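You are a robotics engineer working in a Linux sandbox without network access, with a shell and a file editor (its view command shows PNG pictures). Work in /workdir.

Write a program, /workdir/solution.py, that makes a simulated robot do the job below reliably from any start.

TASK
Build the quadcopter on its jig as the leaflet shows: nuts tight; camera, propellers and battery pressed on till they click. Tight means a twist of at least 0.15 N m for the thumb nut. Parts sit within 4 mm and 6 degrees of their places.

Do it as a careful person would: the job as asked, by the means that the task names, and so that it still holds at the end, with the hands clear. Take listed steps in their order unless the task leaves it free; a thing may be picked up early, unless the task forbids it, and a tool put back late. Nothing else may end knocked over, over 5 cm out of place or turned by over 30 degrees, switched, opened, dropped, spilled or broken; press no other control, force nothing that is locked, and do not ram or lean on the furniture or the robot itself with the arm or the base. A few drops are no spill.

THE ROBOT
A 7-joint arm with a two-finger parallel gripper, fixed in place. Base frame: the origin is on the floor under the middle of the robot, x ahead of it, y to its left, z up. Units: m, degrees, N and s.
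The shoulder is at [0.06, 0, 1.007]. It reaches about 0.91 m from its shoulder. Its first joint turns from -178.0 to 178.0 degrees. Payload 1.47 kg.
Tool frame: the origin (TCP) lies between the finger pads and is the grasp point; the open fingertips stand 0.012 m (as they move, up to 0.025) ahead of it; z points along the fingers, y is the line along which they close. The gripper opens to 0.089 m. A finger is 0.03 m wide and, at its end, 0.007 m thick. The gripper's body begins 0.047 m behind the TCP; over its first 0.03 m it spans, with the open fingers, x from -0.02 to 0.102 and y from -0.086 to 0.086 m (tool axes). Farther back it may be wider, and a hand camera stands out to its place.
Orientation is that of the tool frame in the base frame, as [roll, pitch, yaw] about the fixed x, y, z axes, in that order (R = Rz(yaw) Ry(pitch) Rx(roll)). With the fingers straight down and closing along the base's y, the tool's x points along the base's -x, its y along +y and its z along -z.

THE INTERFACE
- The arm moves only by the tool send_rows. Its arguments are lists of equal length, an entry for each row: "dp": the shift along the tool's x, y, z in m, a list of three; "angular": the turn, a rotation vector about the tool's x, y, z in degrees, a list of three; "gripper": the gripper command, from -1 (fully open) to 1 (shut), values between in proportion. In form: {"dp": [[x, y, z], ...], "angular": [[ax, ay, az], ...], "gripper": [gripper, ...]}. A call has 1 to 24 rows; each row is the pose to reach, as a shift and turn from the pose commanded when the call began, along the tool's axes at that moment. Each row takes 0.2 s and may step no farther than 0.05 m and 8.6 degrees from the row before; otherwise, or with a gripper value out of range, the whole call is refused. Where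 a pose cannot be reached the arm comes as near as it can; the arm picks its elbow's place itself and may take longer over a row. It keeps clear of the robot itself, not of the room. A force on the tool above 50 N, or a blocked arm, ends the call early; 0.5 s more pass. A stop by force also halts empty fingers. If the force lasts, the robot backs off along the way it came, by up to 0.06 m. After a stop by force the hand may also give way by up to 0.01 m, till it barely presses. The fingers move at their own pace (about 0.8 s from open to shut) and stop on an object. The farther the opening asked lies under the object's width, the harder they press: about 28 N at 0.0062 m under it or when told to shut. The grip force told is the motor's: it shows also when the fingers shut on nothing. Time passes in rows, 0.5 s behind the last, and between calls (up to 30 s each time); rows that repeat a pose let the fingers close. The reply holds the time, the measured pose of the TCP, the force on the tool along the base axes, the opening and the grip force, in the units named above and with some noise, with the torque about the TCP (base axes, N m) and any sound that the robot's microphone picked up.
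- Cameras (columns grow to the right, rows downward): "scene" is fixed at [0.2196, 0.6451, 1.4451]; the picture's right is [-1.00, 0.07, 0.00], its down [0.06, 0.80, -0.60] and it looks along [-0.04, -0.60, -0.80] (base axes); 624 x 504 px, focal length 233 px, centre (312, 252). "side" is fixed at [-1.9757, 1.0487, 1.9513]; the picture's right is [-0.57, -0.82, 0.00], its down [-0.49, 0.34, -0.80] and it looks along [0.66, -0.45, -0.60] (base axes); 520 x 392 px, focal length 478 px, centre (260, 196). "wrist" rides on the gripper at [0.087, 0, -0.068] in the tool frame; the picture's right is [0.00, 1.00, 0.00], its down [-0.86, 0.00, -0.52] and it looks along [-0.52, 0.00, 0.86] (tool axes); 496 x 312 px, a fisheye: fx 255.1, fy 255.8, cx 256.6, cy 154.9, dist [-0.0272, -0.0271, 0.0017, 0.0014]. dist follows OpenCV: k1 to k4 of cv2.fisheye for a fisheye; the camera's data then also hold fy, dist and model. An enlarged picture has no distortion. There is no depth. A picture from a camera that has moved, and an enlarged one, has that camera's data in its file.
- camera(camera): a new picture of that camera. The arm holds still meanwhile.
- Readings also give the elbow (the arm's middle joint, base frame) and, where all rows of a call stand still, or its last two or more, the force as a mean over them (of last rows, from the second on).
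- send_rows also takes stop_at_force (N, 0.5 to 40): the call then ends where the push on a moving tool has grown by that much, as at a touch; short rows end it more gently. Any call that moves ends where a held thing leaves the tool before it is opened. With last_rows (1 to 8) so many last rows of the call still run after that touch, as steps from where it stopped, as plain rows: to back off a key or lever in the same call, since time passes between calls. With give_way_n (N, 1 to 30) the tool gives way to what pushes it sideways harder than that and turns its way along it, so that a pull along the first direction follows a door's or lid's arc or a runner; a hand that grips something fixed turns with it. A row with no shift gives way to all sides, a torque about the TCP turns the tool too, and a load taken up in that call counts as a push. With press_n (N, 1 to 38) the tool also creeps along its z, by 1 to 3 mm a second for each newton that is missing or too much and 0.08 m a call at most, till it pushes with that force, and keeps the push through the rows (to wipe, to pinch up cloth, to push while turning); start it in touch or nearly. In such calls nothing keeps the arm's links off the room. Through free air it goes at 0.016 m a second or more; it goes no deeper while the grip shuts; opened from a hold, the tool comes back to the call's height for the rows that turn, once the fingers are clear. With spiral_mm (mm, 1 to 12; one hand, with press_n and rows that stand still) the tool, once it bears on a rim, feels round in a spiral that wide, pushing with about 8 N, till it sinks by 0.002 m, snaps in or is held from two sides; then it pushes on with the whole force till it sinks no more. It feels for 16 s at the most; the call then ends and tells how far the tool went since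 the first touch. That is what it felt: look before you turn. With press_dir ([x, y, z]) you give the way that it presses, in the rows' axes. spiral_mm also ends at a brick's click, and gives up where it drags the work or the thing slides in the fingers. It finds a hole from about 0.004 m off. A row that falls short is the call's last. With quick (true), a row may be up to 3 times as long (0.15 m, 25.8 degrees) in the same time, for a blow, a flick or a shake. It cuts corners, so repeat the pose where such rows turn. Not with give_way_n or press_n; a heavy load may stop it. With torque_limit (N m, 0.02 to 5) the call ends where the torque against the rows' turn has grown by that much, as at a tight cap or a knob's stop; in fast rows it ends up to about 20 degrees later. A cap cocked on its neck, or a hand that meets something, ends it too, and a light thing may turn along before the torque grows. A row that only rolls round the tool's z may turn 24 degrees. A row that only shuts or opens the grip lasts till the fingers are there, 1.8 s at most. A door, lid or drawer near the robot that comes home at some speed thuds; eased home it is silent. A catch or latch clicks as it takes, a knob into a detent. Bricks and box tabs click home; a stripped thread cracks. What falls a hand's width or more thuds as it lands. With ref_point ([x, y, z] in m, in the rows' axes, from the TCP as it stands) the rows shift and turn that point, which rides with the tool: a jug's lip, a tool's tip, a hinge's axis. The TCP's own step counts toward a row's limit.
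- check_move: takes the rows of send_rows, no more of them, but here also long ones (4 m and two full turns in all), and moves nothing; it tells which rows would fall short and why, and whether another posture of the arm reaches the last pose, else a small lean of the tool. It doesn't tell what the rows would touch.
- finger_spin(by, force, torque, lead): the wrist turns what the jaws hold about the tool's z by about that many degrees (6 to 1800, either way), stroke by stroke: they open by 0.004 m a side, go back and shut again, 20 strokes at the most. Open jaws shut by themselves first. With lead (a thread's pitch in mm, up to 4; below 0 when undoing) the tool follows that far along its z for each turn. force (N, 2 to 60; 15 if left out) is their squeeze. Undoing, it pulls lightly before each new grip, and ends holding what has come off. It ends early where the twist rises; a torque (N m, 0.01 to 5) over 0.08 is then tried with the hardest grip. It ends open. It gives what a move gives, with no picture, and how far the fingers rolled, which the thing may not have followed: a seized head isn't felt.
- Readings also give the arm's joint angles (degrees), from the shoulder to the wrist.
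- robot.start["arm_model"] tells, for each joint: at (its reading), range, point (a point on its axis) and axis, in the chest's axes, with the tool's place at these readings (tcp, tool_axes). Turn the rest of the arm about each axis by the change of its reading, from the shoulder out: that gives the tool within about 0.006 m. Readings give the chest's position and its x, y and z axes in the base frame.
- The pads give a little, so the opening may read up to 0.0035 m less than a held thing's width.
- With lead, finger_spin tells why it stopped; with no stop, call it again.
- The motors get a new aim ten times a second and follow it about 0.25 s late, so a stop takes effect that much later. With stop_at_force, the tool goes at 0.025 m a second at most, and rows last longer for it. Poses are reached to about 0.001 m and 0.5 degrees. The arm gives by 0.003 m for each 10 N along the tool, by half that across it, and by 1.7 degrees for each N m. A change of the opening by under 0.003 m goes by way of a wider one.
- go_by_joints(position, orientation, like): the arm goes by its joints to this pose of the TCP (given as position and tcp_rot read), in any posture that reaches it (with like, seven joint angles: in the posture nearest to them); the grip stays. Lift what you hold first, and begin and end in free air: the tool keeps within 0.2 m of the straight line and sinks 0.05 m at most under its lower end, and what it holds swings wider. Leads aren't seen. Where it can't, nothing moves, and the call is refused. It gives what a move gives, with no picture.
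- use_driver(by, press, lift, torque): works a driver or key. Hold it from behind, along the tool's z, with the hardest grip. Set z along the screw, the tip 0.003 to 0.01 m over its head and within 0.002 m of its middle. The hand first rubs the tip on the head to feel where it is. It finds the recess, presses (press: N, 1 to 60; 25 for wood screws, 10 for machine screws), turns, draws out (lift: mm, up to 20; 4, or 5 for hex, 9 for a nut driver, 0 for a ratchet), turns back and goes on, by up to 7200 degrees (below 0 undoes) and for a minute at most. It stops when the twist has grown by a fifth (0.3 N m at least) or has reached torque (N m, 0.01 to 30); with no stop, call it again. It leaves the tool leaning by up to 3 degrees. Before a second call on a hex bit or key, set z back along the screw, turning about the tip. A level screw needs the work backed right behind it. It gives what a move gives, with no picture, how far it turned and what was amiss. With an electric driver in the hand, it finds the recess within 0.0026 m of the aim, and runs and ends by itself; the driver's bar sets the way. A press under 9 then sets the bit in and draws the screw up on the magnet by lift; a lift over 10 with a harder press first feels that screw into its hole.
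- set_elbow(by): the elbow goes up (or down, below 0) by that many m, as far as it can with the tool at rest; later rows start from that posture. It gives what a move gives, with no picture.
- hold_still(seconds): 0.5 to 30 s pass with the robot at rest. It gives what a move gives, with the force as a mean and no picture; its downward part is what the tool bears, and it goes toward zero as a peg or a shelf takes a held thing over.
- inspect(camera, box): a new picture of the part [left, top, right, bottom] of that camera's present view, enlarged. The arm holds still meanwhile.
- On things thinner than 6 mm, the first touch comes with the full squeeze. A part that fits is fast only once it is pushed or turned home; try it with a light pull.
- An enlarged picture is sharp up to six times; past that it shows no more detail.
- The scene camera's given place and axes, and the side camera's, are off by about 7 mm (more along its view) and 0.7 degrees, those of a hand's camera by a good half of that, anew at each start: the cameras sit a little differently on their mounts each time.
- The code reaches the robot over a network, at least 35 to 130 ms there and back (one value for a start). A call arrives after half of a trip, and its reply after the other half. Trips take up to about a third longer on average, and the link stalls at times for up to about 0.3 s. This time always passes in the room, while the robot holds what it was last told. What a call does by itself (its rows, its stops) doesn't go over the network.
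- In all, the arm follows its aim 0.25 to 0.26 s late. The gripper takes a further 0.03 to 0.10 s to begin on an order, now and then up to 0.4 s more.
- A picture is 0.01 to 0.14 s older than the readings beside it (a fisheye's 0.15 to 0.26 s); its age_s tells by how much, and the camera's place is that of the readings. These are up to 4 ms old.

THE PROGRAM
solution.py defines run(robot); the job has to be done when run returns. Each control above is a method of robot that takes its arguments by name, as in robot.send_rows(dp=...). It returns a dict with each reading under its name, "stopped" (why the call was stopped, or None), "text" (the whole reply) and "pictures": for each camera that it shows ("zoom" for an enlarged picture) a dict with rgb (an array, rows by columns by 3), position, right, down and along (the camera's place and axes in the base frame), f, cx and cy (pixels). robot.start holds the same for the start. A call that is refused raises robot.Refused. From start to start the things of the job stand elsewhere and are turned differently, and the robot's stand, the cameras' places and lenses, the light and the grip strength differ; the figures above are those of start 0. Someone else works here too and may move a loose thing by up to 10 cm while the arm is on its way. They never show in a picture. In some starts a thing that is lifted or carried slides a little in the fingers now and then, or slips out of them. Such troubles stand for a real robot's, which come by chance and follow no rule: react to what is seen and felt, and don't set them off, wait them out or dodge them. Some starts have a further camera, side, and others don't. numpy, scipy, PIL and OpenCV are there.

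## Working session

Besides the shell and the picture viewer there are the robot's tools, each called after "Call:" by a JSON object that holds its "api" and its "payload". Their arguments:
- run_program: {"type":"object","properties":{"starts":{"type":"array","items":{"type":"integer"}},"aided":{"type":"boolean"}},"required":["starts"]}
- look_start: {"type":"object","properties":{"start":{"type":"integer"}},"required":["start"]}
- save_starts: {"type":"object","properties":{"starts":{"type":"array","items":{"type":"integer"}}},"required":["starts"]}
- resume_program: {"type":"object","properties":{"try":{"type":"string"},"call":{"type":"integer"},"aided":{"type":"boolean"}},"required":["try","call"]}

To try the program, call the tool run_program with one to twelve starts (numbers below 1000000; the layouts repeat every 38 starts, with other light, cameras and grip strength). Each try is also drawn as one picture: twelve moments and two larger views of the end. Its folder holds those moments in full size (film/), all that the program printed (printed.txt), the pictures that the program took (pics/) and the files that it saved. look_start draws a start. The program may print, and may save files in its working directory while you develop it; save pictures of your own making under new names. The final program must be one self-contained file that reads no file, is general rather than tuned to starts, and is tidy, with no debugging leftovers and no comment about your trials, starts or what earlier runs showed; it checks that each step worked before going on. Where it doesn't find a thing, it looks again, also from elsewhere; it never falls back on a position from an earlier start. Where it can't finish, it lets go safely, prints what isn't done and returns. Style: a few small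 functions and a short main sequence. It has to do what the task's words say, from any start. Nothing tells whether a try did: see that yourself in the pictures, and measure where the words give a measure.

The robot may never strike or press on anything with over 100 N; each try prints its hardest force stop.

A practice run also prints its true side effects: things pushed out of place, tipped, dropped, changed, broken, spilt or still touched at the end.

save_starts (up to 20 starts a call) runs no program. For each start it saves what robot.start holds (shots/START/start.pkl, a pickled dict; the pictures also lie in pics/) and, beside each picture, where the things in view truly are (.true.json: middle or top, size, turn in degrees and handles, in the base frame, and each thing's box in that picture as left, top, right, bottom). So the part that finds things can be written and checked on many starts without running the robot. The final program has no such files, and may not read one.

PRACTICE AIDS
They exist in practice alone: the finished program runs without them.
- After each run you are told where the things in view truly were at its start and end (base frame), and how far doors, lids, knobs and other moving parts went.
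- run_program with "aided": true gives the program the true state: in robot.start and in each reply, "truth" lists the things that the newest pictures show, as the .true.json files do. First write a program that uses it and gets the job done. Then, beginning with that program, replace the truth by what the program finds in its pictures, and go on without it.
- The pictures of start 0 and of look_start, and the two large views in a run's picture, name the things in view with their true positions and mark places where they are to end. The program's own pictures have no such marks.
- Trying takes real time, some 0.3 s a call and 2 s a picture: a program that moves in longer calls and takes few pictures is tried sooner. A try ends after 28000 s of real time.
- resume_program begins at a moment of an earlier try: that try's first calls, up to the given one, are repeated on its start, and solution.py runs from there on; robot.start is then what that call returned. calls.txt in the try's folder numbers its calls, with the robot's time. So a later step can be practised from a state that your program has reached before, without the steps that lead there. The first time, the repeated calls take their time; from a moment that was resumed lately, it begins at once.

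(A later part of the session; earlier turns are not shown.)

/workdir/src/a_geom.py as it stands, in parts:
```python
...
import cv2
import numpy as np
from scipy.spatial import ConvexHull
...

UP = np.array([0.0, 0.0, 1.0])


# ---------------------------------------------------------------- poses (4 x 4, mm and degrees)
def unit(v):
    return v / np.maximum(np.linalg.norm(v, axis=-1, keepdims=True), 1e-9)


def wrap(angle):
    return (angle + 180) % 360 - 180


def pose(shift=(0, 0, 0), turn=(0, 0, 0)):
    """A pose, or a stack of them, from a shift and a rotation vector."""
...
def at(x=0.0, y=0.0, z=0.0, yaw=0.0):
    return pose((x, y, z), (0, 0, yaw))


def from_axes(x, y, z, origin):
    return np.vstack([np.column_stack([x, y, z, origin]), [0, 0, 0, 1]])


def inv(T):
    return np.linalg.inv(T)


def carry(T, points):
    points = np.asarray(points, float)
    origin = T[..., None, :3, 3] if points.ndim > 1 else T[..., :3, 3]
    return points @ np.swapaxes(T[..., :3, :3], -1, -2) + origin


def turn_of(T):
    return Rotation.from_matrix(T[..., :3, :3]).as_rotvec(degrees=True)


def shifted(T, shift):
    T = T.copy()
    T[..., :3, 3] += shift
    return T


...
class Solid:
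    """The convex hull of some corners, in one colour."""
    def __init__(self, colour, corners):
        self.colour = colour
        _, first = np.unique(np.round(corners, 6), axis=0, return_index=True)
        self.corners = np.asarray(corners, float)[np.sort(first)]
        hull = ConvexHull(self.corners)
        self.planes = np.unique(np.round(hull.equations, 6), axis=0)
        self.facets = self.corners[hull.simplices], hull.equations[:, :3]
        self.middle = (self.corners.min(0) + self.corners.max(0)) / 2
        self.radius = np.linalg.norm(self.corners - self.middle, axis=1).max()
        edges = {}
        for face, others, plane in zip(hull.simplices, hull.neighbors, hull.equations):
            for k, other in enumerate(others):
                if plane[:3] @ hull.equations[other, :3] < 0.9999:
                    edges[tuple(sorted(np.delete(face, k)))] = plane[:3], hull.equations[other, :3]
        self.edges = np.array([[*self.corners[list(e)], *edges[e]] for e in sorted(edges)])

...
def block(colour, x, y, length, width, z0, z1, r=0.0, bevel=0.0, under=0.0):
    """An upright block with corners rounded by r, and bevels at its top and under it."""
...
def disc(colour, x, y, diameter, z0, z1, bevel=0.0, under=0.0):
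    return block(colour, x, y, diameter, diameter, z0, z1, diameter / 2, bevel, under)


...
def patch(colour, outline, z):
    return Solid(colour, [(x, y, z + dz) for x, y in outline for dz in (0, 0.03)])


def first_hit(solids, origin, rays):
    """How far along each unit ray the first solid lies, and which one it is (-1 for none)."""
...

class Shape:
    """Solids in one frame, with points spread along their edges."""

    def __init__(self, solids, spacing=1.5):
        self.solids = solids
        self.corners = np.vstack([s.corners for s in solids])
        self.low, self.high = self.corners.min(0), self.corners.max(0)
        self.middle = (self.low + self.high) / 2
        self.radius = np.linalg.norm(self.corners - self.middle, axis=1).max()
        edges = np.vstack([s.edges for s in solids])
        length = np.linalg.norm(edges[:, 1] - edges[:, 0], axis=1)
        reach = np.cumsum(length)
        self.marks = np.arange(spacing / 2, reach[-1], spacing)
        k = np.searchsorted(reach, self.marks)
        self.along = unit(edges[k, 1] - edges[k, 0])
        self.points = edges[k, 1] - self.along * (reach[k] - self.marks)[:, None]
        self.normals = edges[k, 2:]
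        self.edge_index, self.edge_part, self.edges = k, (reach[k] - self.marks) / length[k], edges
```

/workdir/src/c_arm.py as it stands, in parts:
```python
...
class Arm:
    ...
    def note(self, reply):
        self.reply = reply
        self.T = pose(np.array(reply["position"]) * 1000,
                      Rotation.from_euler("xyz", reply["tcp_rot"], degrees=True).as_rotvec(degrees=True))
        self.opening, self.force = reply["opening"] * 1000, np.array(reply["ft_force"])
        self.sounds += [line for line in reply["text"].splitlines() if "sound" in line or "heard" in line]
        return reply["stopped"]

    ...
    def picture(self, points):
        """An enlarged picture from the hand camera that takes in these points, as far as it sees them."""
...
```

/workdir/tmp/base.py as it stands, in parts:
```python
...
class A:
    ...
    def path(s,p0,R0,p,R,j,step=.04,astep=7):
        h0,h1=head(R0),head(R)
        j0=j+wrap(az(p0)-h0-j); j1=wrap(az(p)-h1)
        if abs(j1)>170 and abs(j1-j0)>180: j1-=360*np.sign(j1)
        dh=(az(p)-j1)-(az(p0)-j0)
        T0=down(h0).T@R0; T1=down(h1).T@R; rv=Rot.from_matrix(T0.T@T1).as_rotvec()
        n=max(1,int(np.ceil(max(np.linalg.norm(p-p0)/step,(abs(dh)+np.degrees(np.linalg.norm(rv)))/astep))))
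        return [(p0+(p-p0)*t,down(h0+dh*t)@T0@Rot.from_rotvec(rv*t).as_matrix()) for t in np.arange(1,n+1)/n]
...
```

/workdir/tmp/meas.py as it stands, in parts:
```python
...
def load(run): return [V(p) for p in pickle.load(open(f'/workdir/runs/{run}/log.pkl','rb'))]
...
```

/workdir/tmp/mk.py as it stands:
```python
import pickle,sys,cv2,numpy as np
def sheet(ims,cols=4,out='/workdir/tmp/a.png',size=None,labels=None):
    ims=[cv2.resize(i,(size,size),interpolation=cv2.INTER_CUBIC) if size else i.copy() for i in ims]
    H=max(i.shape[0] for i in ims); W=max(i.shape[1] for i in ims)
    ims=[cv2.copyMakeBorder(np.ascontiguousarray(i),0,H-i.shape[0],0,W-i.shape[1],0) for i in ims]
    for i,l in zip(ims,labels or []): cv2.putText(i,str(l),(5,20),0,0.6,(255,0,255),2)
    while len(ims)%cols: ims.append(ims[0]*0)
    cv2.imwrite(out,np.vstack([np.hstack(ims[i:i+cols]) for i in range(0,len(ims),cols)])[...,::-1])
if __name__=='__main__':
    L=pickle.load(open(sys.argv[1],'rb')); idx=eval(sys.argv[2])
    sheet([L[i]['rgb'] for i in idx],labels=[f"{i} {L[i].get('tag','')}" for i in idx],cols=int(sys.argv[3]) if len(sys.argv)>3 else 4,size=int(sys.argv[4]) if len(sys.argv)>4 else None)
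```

View /workdir/tmp/a.png

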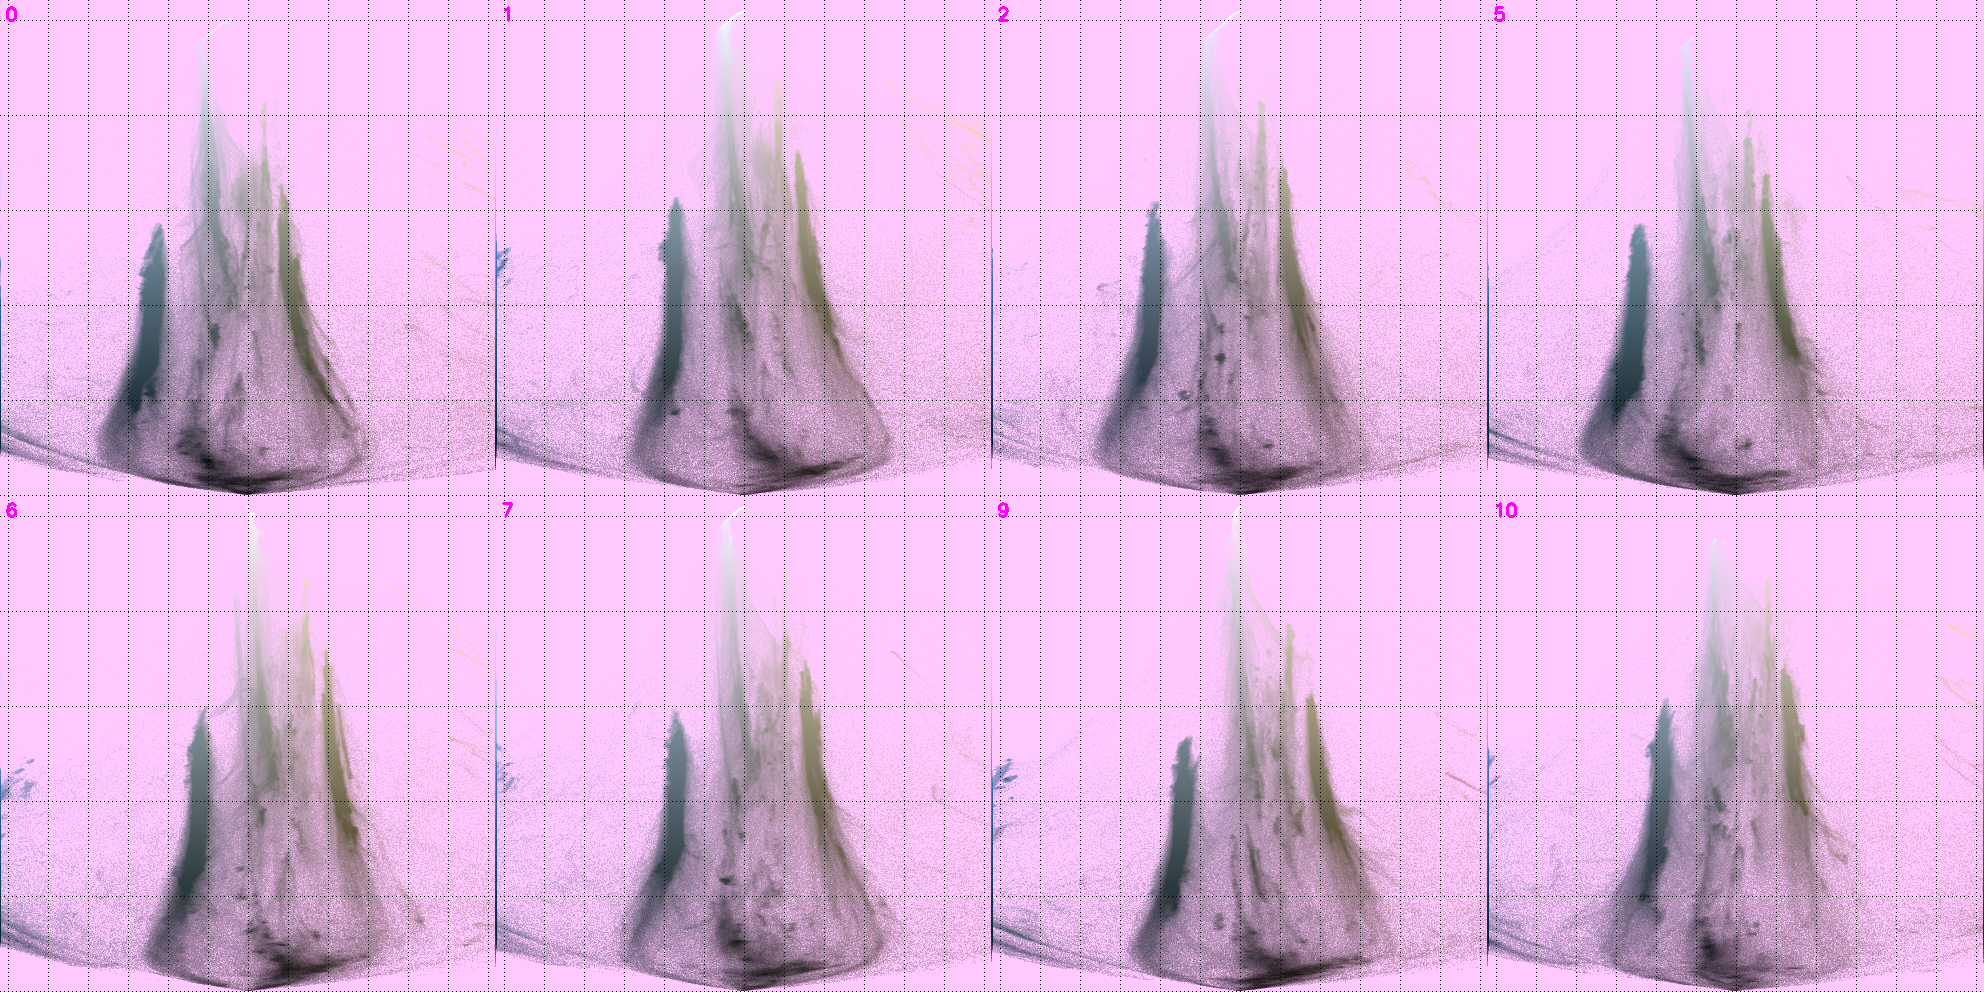

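```bash
cd /workdir && python3 - <<'E'
s=open('src/a_geom.py').read()
i=s.index('class Shape:')
s=s[:i]+'''class Shape:
    """Solids in one frame, with points spread along their edges."""
    WAYS = unit(np.array([w for w in itertools.product(range(-2, 3), repeat=3) if max(map(abs, w)) == 2], float))

    def __init__(self, solids):
        self.solids = solids
        self.colours = np.array([COLOURS.index(s.colour) for s in solids] + [0])
        self.corners = np.vstack([s.corners for s in solids])
        self.low, self.high = self.corners.min(0), self.corners.max(0)
        self.middle = (self.low + self.high) / 2
        self.radius = np.linalg.norm(self.corners - self.middle, axis=1).max()
        edges = np.vstack([s.edges for s in solids])
        length = np.linalg.norm(edges[:, 1] - edges[:, 0], axis=1)
        reach = np.cumsum(length)
        marks = np.arange(0.3, reach[-1], math.sqrt(self.radius) / 5)
        k = np.searchsorted(reach, marks)
        self.along = unit(edges[k, 1] - edges[k, 0])
        self.points = edges[k, 1] - self.along * (reach[k] - marks)[:, None]
        self.normals = edges[k, 2:]
        _, few = np.unique(np.round(self.points / 3), axis=0, return_index=True)
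        self.skin = self.points[few]
        self.pairs = np.zeros((len(self.WAYS), 2, 96, 3), np.float32)
        self.pair_colours = np.zeros((len(self.WAYS), 96), int)

    def outline(self, eye):
        """The edge points seen from the eye: index, outward direction, and the colours inside and outside."""
        to = self.points - eye
        facing = np.einsum("nij,nj->ni", self.normals, to) < 0
        sharp = np.sum(self.normals[:, 0] * self.normals[:, 1], 1) < 0.8
        k = np.flatnonzero((facing[:, 0] != facing[:, 1]) | (facing[:, 0] & sharp))
        out = unit(np.cross(self.along[k], to[k]))
        out *= np.sign(np.sum(out * self.normals[k].sum(1), 1))[:, None]
        depth, hit = first_hit(self.solids, eye, unit(np.vstack([to[k] - 0.15 * out, to[k] + 0.15 * out])))
        inside, outside = self.colours[hit].reshape(2, -1)
        seen = depth[len(k):] > np.linalg.norm(to[k], axis=1) - 0.6
        seen &= (np.abs(np.sum(self.along[k] * unit(to[k]), 1)) < 0.97) & (inside + outside > 0)
        seen &= (inside != outside) | (inside != COLOURS.index("black"))
        flip = inside == 0
        out[flip] *= -1
        return k[seen], out[seen], np.where(flip, outside, inside)[seen], np.where(flip, 0, outside)[seen]

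    def pairs_from(self, eyes):
        """For each eye, pairs of points on both sides of the colour borders, and the colour on the inner side."""
        ways = np.argmax((eyes - self.middle) @ self.WAYS.T, 1)
        for way in set(ways[self.pair_colours[ways, 0] == 0]):
            eye = self.middle + (200 + 3 * self.radius) * self.WAYS[way]
            k, out, inside, outside = self.outline(eye)
            pick = np.flatnonzero(inside != outside)
            pick = pick[np.arange(96) * 37 % 96 * len(pick) // 96]
            points, out, inside = self.points[k[pick]], out[pick], inside[pick]
            span = (0.12 + np.arange(96) * 0.618 % 1 * 0.4) * math.sqrt(self.radius)
            for side, sign in enumerate((-1, 1)):
                _, hit = first_hit(self.solids, eye, unit(points + sign * span[:, None] * out - eye))
                fitting = (self.colours[hit] == inside) == (sign < 0)
                self.pairs[way, side] = points + sign * np.where(fitting, span, 0.6)[:, None] * out
            self.pair_colours[way] = inside
        return ways
'''
s=s.replace('UP = np.array([0.0, 0.0, 1.0])','''UP = np.array([0.0, 0.0, 1.0])
COLOURS = ["any", "table", "tan", "black", "grey", "white", "steel",
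           "red", "orange", "gold", "yellow", "green", "teal", "blue", "purple"]''')
s=s.replace("self.facets = self.corners[hull.simplices], hull.equations[:, :3]\n        ","")
open('src/a_geom.py','w').write(s)
E
cat > src/d_vision.py <<'E'


# ---------------------------------------------------------------- seeing

HUES = {"red": (-23, 9, 0.35), "orange": (1, 8, 0.45), "gold": (15, 5, 0.4), "yellow": (23, 7, 0.4),
        "green": (115, 18, 0.25), "teal": (148, 9, 0.4), "blue": (182, 11, 0.4), "purple": (235, 22, 0.2)}
UNSURE = 90
RANDOM = np.random.default_rng(0)


def ramp(x, zero, one):
    return np.clip((x - zero) / (one - zero), 0, 1)


def chroma(rgb):
    """Brightness, and the colour's place along blue to red and along purple to green."""
    r, g, b = np.moveaxis(rgb, -1, 0)
    value = (r + g + b) / 3
    return value, (r - b) / (value + 50), (g - (r + b) / 2) * 1.155 / (value + 50)


def colour_planes(rgb):
    """How well each pixel fits each of the colours, from 0 to 255."""
    value, warm, green = chroma(rgb)
    strength, hue = np.hypot(warm, green), np.degrees(np.arctan2(green, warm))
    shade = 1 + 0.7 * ramp(value, 110, 30)
    plain = ramp(np.abs(green - 0.02), 0.14, 0.09)

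    def band(low, high):
        return plain * ramp(warm / shade, low - 0.02, low + 0.02) * ramp(warm / shade, high + 0.02, high - 0.02)

    planes = {"any": value / 255,
              "table": band(-0.28, -0.125) * ramp(value, 20, 35),
              "tan": band(0.11, 0.27) * ramp(value, 25, 45),
              "black": np.maximum(band(-0.115, 0.13) * ramp(value, 105, 55), ramp(value, 25, 15) * ramp(strength, 0.4, 0.25)),
              "grey": band(-0.125, 0.06) * ramp(value, 30, 60),
              "white": band(-0.07, 0.125) * ramp(value, 60, 110),
              "steel": band(-0.12, 0.13)}
    for name, (middle, width, least) in HUES.items():
        planes[name] = ramp(np.abs(wrap(hue - middle)), width + 5, width - 2) * ramp(strength, least - 0.1, least + 0.1)
    return (np.array([planes[name] for name in COLOURS]) * 255).astype(np.uint8)


def white_balance(picture):
    """The gains that give the bench top its usual blue-grey in this camera."""
    rgb = picture["rgb"].reshape(-1, 3).astype(np.float32)
    value, warm, green = chroma(rgb)
    top = rgb[(warm > -0.32) & (warm < -0.105) & (np.abs(green - 0.02) < 0.08) & (value > 70) & (value < 160)]
    if len(top) < 200:
        return np.ones(3, np.float32)
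    gains = np.array([0.86, 1.02, 1.12], np.float32) / np.median(top / top.mean(1, keepdims=True), axis=0)
    return gains / gains.mean()


class View:
    """A picture without distortion, and where it was taken from."""

    def __init__(self, picture, gains, correction=np.eye(4)):
        axes = Rotation.from_matrix(np.column_stack([picture[k] for k in ("right", "down", "along")])).as_matrix()
        self.T = from_axes(*axes.T, np.array(picture["position"]) * 1000) @ correction
        self.f, self.centre = picture["f"], np.array([picture["cx"], picture["cy"]]) - 0.5
        rgb = cv2.GaussianBlur(picture["rgb"].astype(np.float32), (0, 0), 0.7) * gains
        self.planes = colour_planes(rgb)
        self.rgb = np.clip(rgb + 0.5, 0, 255).astype(np.uint8)
        self.size = np.array(self.rgb.shape[1::-1])
        self.hidden = np.pad(np.zeros(self.size[::-1] - 4, bool), 2, constant_values=True)
        self.eye, self.in_front = self.T[:3, 3], []

    def project(self, points, T=np.eye(4)):
        seen = carry((inv(self.T) @ T).astype(np.asarray(points).dtype), points)
        return seen[..., :2] * (self.f / np.maximum(seen[..., 2:], 5)) + self.centre.astype(seen.dtype)

    def rays(self, pixels):
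        return unit(np.column_stack([(pixels - self.centre) / self.f, np.ones(len(pixels))])) @ self.T[:3, :3].T

    def cells(self, pixels):
        x, y = np.moveaxis((pixels + 0.5).astype(np.int32), -1, 0)
        return np.clip(y, 0, self.size[1] - 1), np.clip(x, 0, self.size[0] - 1)

    def shows(self, points):
        return ~self.hidden[self.cells(self.project(points))]

    def mask(self, solids, T, grow=2):
        mask = np.zeros(self.size[::-1], np.uint8)
        for solid in solids:
            hull = cv2.convexHull(np.clip(self.project(solid.corners, T), -9999, 9999).round().astype(np.int32))
            cv2.fillConvexPoly(mask, hull, 1)
        return cv2.dilate(mask, np.ones((2 * grow + 1,) * 2, np.uint8)) > 0

    def unexplained(self, things):
        """The colour planes, with what is hidden or belongs to these things marked as unsure."""
        taken = self.hidden.copy()
        for thing in things:
            if self.shows(carry(thing.T, thing.shape.skin[::9])).any():
                for colour in {s.colour for s in thing.shape.solids} - {"any", "tan", thing.kind.ground}:
                    solids = [s for s in thing.shape.solids if s.colour == colour]
                    taken |= self.mask(solids, thing.T, 3) & (self.planes[COLOURS.index(colour)] > 25)
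        planes = self.planes.copy()
        planes[1:, taken] = UNSURE
        return planes


def likeness(shape, poses, view, planes, count=96):
    """For each pose, how well the shape's colour borders agree with the picture, from 0 to 1."""
    eyes = np.einsum("nji,nj->ni", poses[:, :3, :3], view.eye - poses[:, :3, 3])
    ways = shape.pairs_from(eyes)
    y, x = view.cells(view.project(shape.pairs[ways, :, :count].reshape(len(poses), -1, 3), poses))
    cell = (y * view.size[0] + x).reshape(len(poses), 2, count)
    fit = planes.ravel()[cell + shape.pair_colours[ways, None, :count] * planes[0].size] / np.float32(255)
    value = planes.ravel()[cell].astype(np.float32)
    contrast = np.minimum(np.abs(value[:, 0] - value[:, 1]) * 4 / (value[:, 0] + 30), 1)
    return np.mean(fit[:, 0] * (0.25 + 0.75 * np.maximum(1 - fit[:, 1], 0.8 * contrast)), 1)


def jiggled(poses, middle, eye, size, free):
    """Poses shaken about the shape's middle, most of all along the line of sight."""
    count, centres = len(poses), carry(poses, middle)
    size = size * RANDOM.uniform(0.2, 1.3, (count, 1))
    shift = RANDOM.normal(size=(count, 3)) * size * [1, 1, 0]
    shift += unit(centres - eye) * RANDOM.normal(size=(count, 1)) * size * free[0]
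    turn = RANDOM.normal(size=(count, 3)) * size * free[1:]
    return pose(centres + shift, turn) @ shifted(poses, -centres)


def climb(score, T, middle, eye, size, free, rounds=9):
    """The best pose near T by a shrinking random search, and its score."""
    poses = T[None]
    for k in range(rounds):
        trial = jiggled(poses[RANDOM.integers(len(poses), size=160)], middle, eye, size * 0.8 ** k, free)
        poses = np.concatenate([poses, trial])
        scores = score(poses)
        order = np.argsort(-scores)[:8]
        poses = poses[order]
    return poses[0], scores[order[0]]


def find_edges(shape, T, view, reach, others):
    """Where the picture's edges lie beside the shape's: points, image normals, offsets in pixels and weights."""
    k, out, inside, outside = shape.outline(carry(inv(T), view.eye))
    points = carry(T, shape.points[k])
    seen = view.shows(points)
    for solids, frame in others:
        to = carry(inv(frame), points) - carry(inv(frame), view.eye)
        seen &= first_hit(solids, carry(inv(frame), view.eye), unit(to))[0] > np.linalg.norm(to, axis=1) - 1.5
    k, out, inside, outside, points = k[seen], out[seen], inside[seen], outside[seen], points[seen]
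    if not len(k):
        return points, np.zeros((0, 2)), np.zeros(0), np.zeros(0)
    pixels = view.project(points)
    normals = unit(view.project(shape.points[k] + 0.1 * shape.along[k], T) - pixels)[:, ::-1] * [1, -1]
    normals *= np.sign(np.sum(normals * (view.project(shape.points[k] + 0.1 * out, T) - pixels), 1))[:, None]
    steps = np.arange(-reach - 4, reach + 5)
    line = (pixels[:, None] + steps[:, None] * normals[:, None]).astype(np.float32)
    rgb = cv2.remap(view.rgb.astype(np.float32), line, None, cv2.INTER_LINEAR, borderMode=cv2.BORDER_REPLICATE)
    slope = np.linalg.norm(rgb[:, 4:-2] - rgb[:, 2:-4], axis=2)
    before, here, after = slope[:, :-2], slope[:, 1:-1], slope[:, 2:]
    fit = view.planes[(inside[:, None], *view.cells(line))] / 255
    inner, outer = (fit[:, :-8] + fit[:, 1:-7] + fit[:, 2:-6]) / 3, (fit[:, 8:] + fit[:, 7:-1]) / 2
    strength = here / (rgb[:, 4:-4].mean(2) + 30) * (here >= before) * (here > after)
    merit = np.sqrt(ramp(strength, 0.03, 0.5)) * (0.1 + 0.9 * inner) * (1 - 0.5 * outer * (inside != outside)[:, None])
    best = np.arange(len(k)), np.argmax(merit * np.exp(-(steps[4:-4] / (reach + 1)) ** 2), 1)
    a, b, c = before[best], here[best], after[best]
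    offsets = steps[4:-4][best[1]] + np.clip(0.5 * (a - c) / np.minimum(a - 2 * b + c, -1e-6), -1, 1)
    return points, normals, offsets, merit[best] * np.where(inside == outside, 0.5, 1)


def refine(shape, T, views, others=(), reaches=(10, 7, 5, 3, 2, 2), firmness=np.eye(6) * 0.05, calibrate=False):
    """Fit the pose to the edges in the views, and with calibrate also the camera's place on its mount.

    Gives the pose, the share of its edges that were found, and the turn and shift of the camera."""
    start, middle, moved = T, at(*shape.middle), np.eye(4)
    nudges = pose(np.eye(6)[:, :3] * 1e-3, np.eye(6)[:, 3:] * 1e-3)
    firmness = scipy.linalg.block_diag(firmness, np.eye(6) * (0.3 if calibrate else 1e9))
    for reach in reaches:
        slopes, offsets, weights = [], [], []
        for view in views:
            points, normals, offset, weight = find_edges(shape, T, view, reach, [*others, *view.in_front])
            moves = np.concatenate([T @ middle @ nudges @ inv(T @ middle), view.T @ inv(nudges) @ inv(view.T)])
            slopes.append(np.sum((view.project(points, moves) - view.project(points)) * normals, 2).T * 1e3)
            offsets.append(offset)
            weights.append(weight)
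        J, offset, weight = np.vstack(slopes), np.concatenate(offsets), np.concatenate(weights)
        drift = inv(start @ middle) @ T @ middle
        drift, step = np.concatenate([drift[:3, 3], turn_of(drift), np.zeros(6)]), np.zeros(12)
        for _ in range(6):
            trust = weight / (1 + ((offset - J @ step) / (0.35 * reach)) ** 2) ** 2
            step = np.linalg.solve(J.T @ (J * trust[:, None]) + firmness + np.eye(12) * 0.02 * reach ** 2,
                                   J.T @ (trust * offset) - firmness @ drift)
        T = T @ middle @ pose(step[:3], step[3:6]) @ inv(middle)
        if calibrate:
            moved = moved @ pose(step[6:9], step[9:])
            for view in views:
                view.T[:] = view.T @ pose(step[6:9], step[9:])
    found = (np.abs(offset - J @ step) < 1.5) * np.minimum(weight * 5, 1)
    return T, found.sum() / max(len(found), 20), moved
E
sed -i 's/^import numpy as np$/import numpy as np\nimport scipy.linalg/' src/a_geom.py
cat > src/b_parts.py <<'E'


# ---------------------------------------------------------------- the kit (x to the front, z up from a part's underside)

SIGNS = (-1, 1)
CORNERS = list(itertools.product(SIGNS, SIGNS))


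def wall(colour, x, y, yaw, length, thickness, z0, z1, lead):
    """A guide wall whose inner face stands at x, y and has a lead-in at its top."""
    section = (0, z0), (thickness, z0), (thickness, z1), (lead, z1), (0, z1 - 1.3 * lead)
    return Solid(colour, carry(at(x, y, 0, yaw), [(u, s * length / 2, z) for s in SIGNS for u, z in section]))


def jig_solids():
    return [block("grey", 6, 0, 195, 195, -8, 0, bevel=0.5), block("blue", 11, 0, 122, 40, 0, 9.5),
            patch("yellow", [(88, 15.6), (88, -15.6), (101.8, 0)], 0),
            wall("blue", 80.4, 0, 0, 24, 4, 0, 14.7, 1.5), wall("blue", -58.4, 0, 180, 24, 4, 0, 14.7, 1.5),
            *[disc("blue", 66 * a, 76 * b, 22, 0, 12.5, bevel=0.4) for a, b in CORNERS],
            *[wall("blue", 8 + 58 * a, 29.4 * b, 90 * b, 10, 4, 0, 14.7, 1.5) for a, b in CORNERS]]
E
cat > tmp/lib.py <<'E'
import pickle,sys,time,os
sys.path.insert(0,'/workdir/tmp')
from mk import sheet
for _f in ('a_geom','b_parts','c_arm','d_vision','e_bench','f_hands','g_job'):
    if os.path.exists(f'/workdir/src/{_f}.py'): exec(compile(open(f'/workdir/src/{_f}.py').read(),_f,'exec'))
np.set_printoptions(precision=2,suppress=True,linewidth=150)
STARTS=(0,1,2,4,5,6,7,8,9,10,11)
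def pics(s): return pickle.load(open(f'/workdir/runs/008_start{s}/log.pkl','rb'))
def start(s): return pickle.load(open(f'/workdir/shots/{s}/start.pkl','rb'))
def overlay(v,items,scale=1,gamma=.75):
    im=cv2.resize(v.rgb,None,fx=scale,fy=scale,interpolation=cv2.INTER_CUBIC); im=(255*(im/255.)**gamma).astype(np.uint8)
    for sh,T in items:
        k,out,ci,co=sh.outline(carry(inv(T),v.eye))
        for u,a,b in zip((v.project(sh.points[k],T)+.5)*scale-.5,ci,co):
            if abs(u).max()<5000: cv2.circle(im,(int(u[0]*16),int(u[1]*16)),6,(0,255,0) if a!=b else (255,0,255),-1,cv2.LINE_AA,4)
    return im
PAL=np.array([(0,0,0),(90,120,150),(190,170,110),(30,30,30),(150,150,150),(255,255,255),(0,0,0),(255,0,0),(255,120,0),(200,150,0),(255,255,0),(0,200,0),(0,200,200),(0,60,255),(160,0,255)],np.uint8)
def classes(v):
    p=v.planes.astype(int).copy(); p[0]=60; p[6]=0; im=PAL[p.argmax(0)]; im[p.argmax(0)==0]=(255,150,255); return im
E
cat > tmp/t1.py <<'E'
from lib import *
ims=[]
for s,idx in ((0,(0,10,15)),(6,(0,11,16)),(2,(9,15,16)),(9,(12,13,15))):
    L=pics(s); g=white_balance(L[0]); print(g)
    for i in idx:
        t=time.time(); v=View(L[i],g); ims+=[v.rgb,classes(v)]
print(time.time()-t)
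sheet(ims,6,size=330)
E
cd tmp && python3 t1.py
```

```text
[1.05 0.99 0.96]
[0.96 0.99 1.04]
[1.01 1.02 0.96]
[0.98 1.   1.02]
0.11076617240905762
```

View /workdir/tmp/a.png

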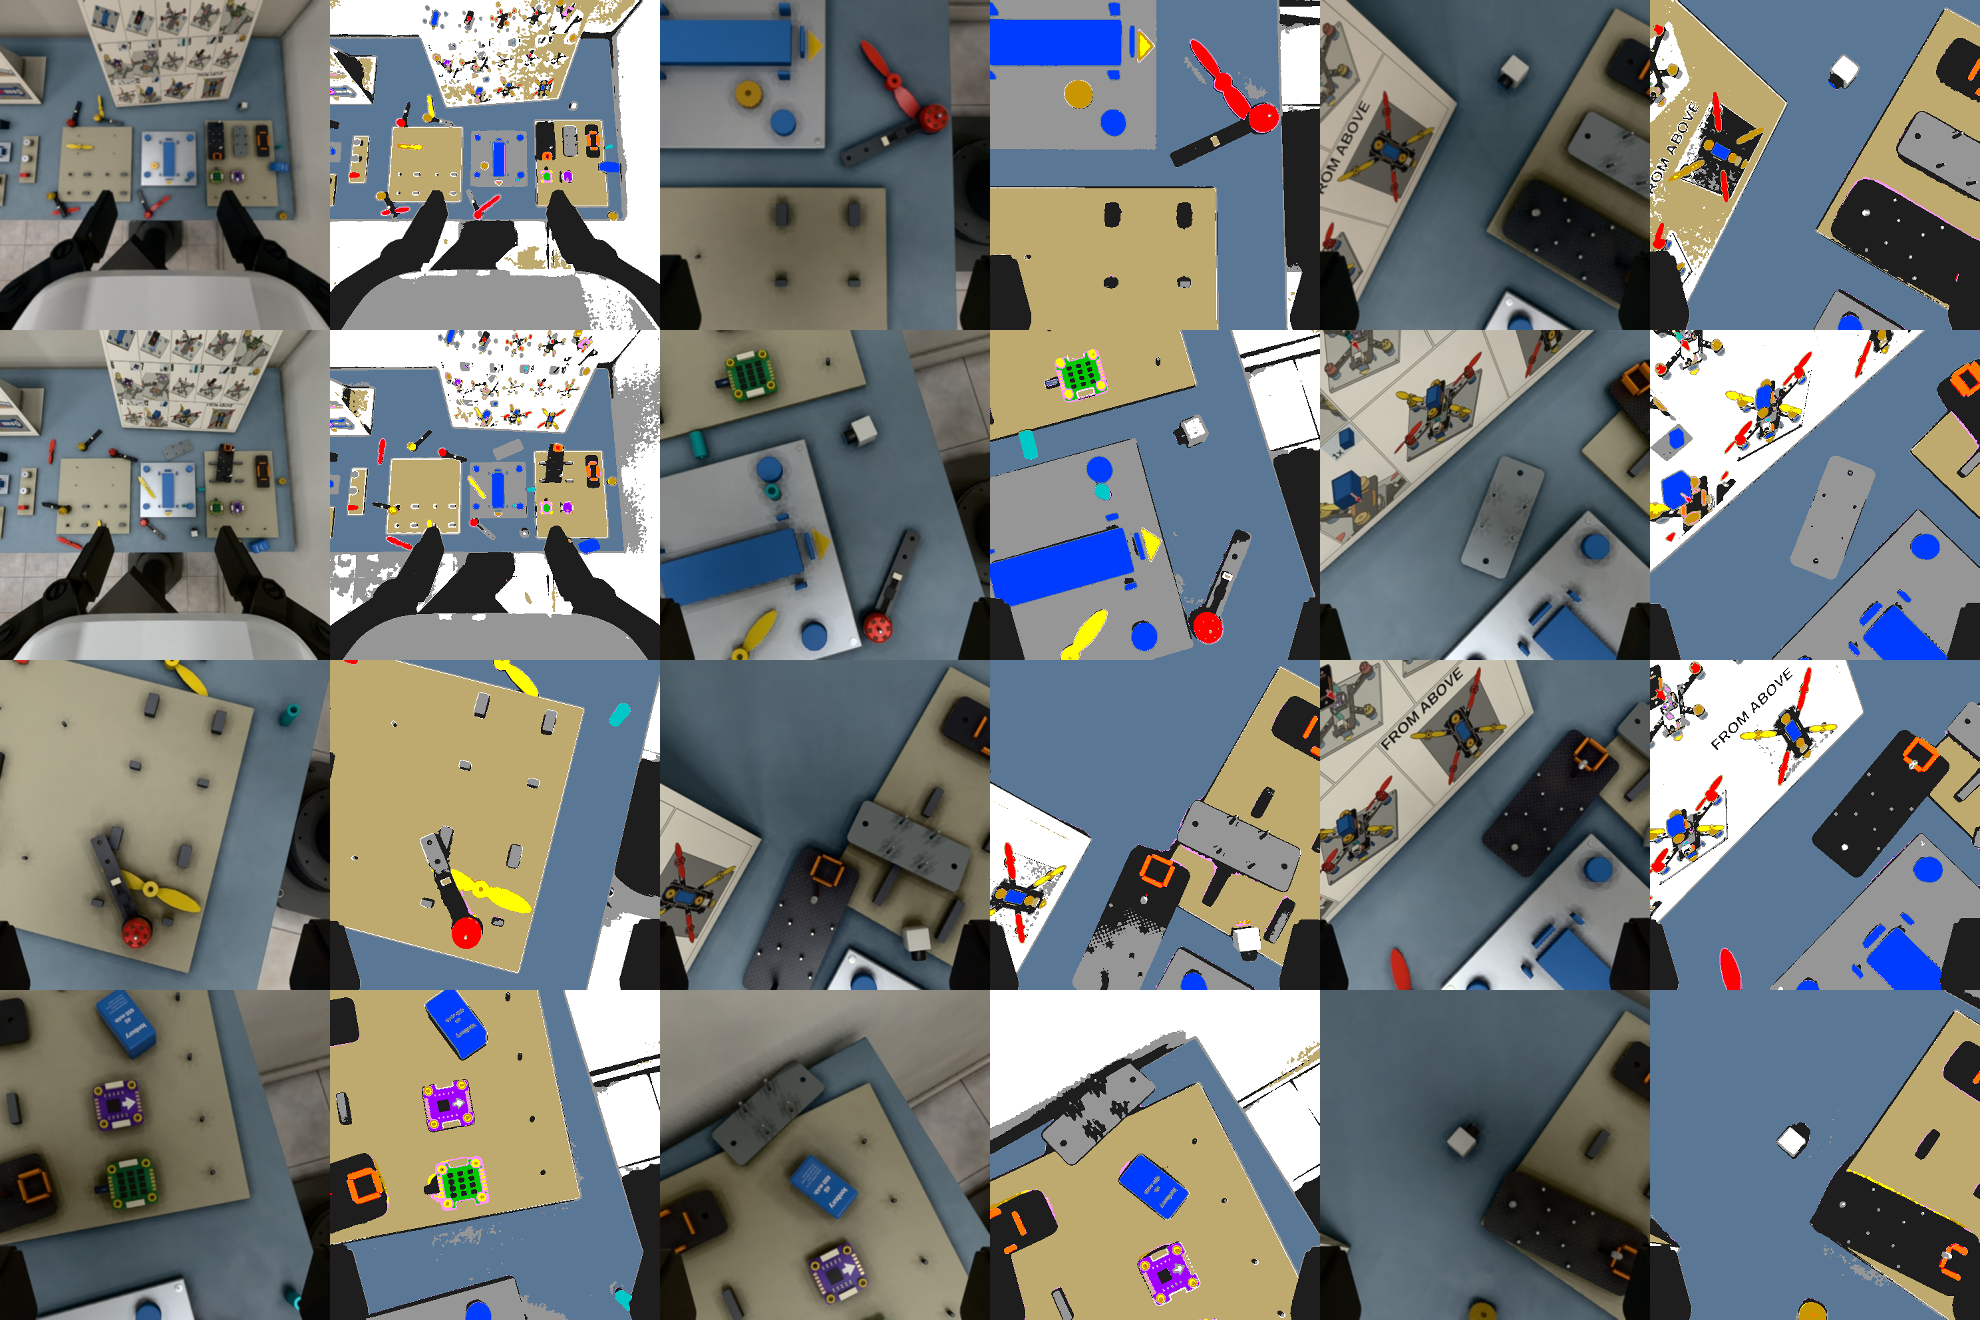

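```bash
cd /workdir && sed -i 's/band(-0.28, -0.125)/band(-0.28, -0.112)/; s/band(-0.125, 0.06)/band(-0.112, 0.06)/; s/band(-0.115, 0.13) \* ramp(value, 105, 55)/band(-0.112, 0.13) * ramp(value, 125, 60)/' src/d_vision.py && cat >> src/d_vision.py <<'E'


def guesses(kind, view, pixels, ground, count):
    """Random resting poses that put a point of the kind's key colour on one of the pixels."""
    solids = [s for s in kind.shape.solids if s.colour == kind.key]
    ends = np.vstack([s.corners[RANDOM.integers(len(s.corners), size=(40, 2))] for s in solids])
    ends = ends[RANDOM.integers(len(ends), size=count)]
    marks = ends[:, 0] + (ends[:, 1] - ends[:, 0]) * RANDOM.random((count, 1))
    rests = np.array([shifted(R, -UP * carry(R, kind.shape.corners)[:, 2].min()) for R in kind.rests])
    loose = RANDOM.random((count, 1)) ** 2 * kind.loose
    poses = (pose(turn=RANDOM.normal(size=(count, 3)) * loose * [18, 18, 0])
             @ pose(turn=np.outer(RANDOM.uniform(0, 360, count), UP)) @ rests[RANDOM.integers(len(rests), size=count)])
    marks = carry(poses, marks[:, None])[:, 0]
    rays, spots = view.rays(pixels[RANDOM.integers(len(pixels), size=count)]), view.eye[None]
    for _ in range(2):
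        height = ground(spots) + np.maximum(marks[:, 2], 0) + 12 * loose[:, 0]
        spots = view.eye + rays * ((height - view.eye[2]) / np.minimum(rays[:, 2], -0.1))[:, None]
    return shifted(poses, spots - marks)


def best_guesses(kind, view, planes, pixels, ground, count):
    """A few different poses that fit these pixels best."""
    poses = guesses(kind, view, pixels, ground, count)
    for samples in (16, 96):
        scores = np.concatenate([likeness(kind.shape, poses[k:k + 2000], view, planes, samples)
                                 for k in range(0, len(poses), 2000)])
        poses = poses[np.argsort(-scores)[:len(poses) // 8]]
    chosen = []
    for T in poses[:40]:
        if all(kind.apart(T, other) > 0.4 * kind.shape.radius for other in chosen):
            chosen.append(T)
    return chosen[:3]
E
cat >> src/b_parts.py <<'E'


class Kind:
    """A sort of thing: its shape, the colour it is found by, and how it may lie."""

    def __init__(self, name, solids, key, turns=1, rests=(), loose=1.0, ground=None):
        self.name, self.shape, self.key, self.loose, self.ground = name, Shape(solids), key, loose, ground
        self.rests = [np.eye(4)] * max(2 * len(rests), 1) + [pose(turn=turn) for turn in rests]
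        self.twins = pose(turn=np.outer(np.arange(turns) * 360 / turns, UP))

    def apart(self, A, B):
        """How far the points of the thing lie apart in two poses, on average."""
        points = self.shape.skin[::11]
        return np.linalg.norm(carry(A @ self.twins, points) - carry(B, points), axis=2).mean(1).min()


class Thing:
    def __init__(self, kind, T):
        self.kind, self.shape, self.T = kind, kind.shape, T


JIG = Kind("jig", jig_solids(), "blue", loose=0, ground="grey")
E
cat > tmp/t2.py <<'E'
from lib import *
ims=[]; cal={}
def key_pixels(v,planes,key):
    y,x=np.nonzero(planes[COLOURS.index(key)]>150); return np.column_stack([x,y])
for s in STARTS:
    L=pics(s); g=white_balance(L[0]); t=time.time()
    v=View(L[0],g); pl=v.unexplained([]); px=key_pixels(v,pl,'blue')
    c=best_guesses(JIG,v,pl,px,lambda p:740,20000)
    r=[climb(lambda P:likeness(JIG.shape,P,v,pl),T,JIG.shape.middle,v.eye,4,(1,0,0,.6)) for T in c]
    r+=[climb(lambda P:likeness(JIG.shape,P,v,pl),T@at(16,0,0,180),JIG.shape.middle,v.eye,4,(1,0,0,.6)) for T,_ in r[:1]]
    T,sc=max(r,key=lambda r:r[1]); t1=time.time()
    vs=[View(p,g) for p in L if p['tag']=='jig']
    F=np.diag([.01,.01,.01,1e7,1e7,.01])
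    T,q,X=refine(JIG.shape,T,vs,reaches=(20,16,12,8,6,4,3,2,2,2,2),firmness=F,calibrate=True)
    print(s,np.array([x[1] for x in r]),'%.1f %.1f'%(t1-t,time.time()-t1),T[:3,3],turn_of(T),round(q,2),X[:3,3],turn_of(X))
    cal[s]=T,X,g
    ims.append(overlay(vs[3],[(JIG.shape,T)]))
pickle.dump(cal,open('cal.pkl','wb'))
sheet(ims,4)
E
cd tmp && cp cal.pkl cal_old.pkl && python3 t2.py
```

```text
0 [0.75 0.6  0.33 0.6 ] 0.8 1.6 [462.21 329.42 748.53] [  -0.     -0.   -134.61] 0.87 [-2.82 -0.64 -4.86] [ 0.07  0.16 -0.38]
1 [0.73 0.59 0.42 0.59] 0.4 1.4 [429.04 363.51 749.37] [   0.     -0.   -135.41] 0.81 [0.02 0.7  2.48] [0.2  0.29 0.11]
2 [0.81 0.61 0.3  0.61] 0.4 1.5 [463.87 328.03 747.93] [   0.     -0.   -135.09] 0.82 [ 2.2  -3.02 -4.07] [-0.01  0.24  0.26]
4 [0.74 0.57 0.47 0.58] 0.4 1.4 [ 459.53 -144.42  748.44] [  -0.     -0.   -179.56] 0.84 [ 0.07 -0.76  5.75] [-0.59  0.72 -0.27]
5 [0.77 0.59 0.47 0.59] 0.3 1.3 [534.73 257.2  748.26] [  -0.     -0.   -135.37] 0.85 [-0.21 -1.48  0.38] [-0.22 -0.52 -0.06]
6 [0.79 0.58 0.48 0.59] 0.3 1.3 [463.97 328.37 749.05] [   0.     -0.   -135.24] 0.88 [ 0.53 -4.49 -4.3 ] [ 0.24 -0.08  0.4 ]
7 [0.68 0.58 0.45 0.56] 0.4 1.3 [463.21 329.76 748.56] [  -0.      0.   -134.82] 0.88 [-2.63 -0.2  -1.94] [-0.11  0.38 -0.51]
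8 [0.62 0.48 0.8  0.8 ] 0.3 1.4 [356.06 363.81 748.94] [   0.     -0.   -135.09] 0.89 [2.57 0.37 0.05] [-0.15 -0.31  0.38]
9 [0.74 0.58 0.46 0.59] 0.4 1.7 [463.71 327.71 748.37] [   0.     -0.   -135.23] 0.85 [-1.1  -0.4  -4.25] [0.22 0.09 0.65]
10 [0.77 0.56 0.45 0.57] 0.3 1.3 [462.93 329.36 748.46] [   0.     -0.   -134.88] 0.86 [2.83 0.47 7.79] [ 0.33  0.51 -0.32]
11 [0.74 0.41 0.46 0.57] 0.3 1.4 [463.48 327.61 748.27] [   0.      0.   -135.59] 0.84 [ 3.44  1.19 -5.43] [ 0.01 -0.43  0.43]
```

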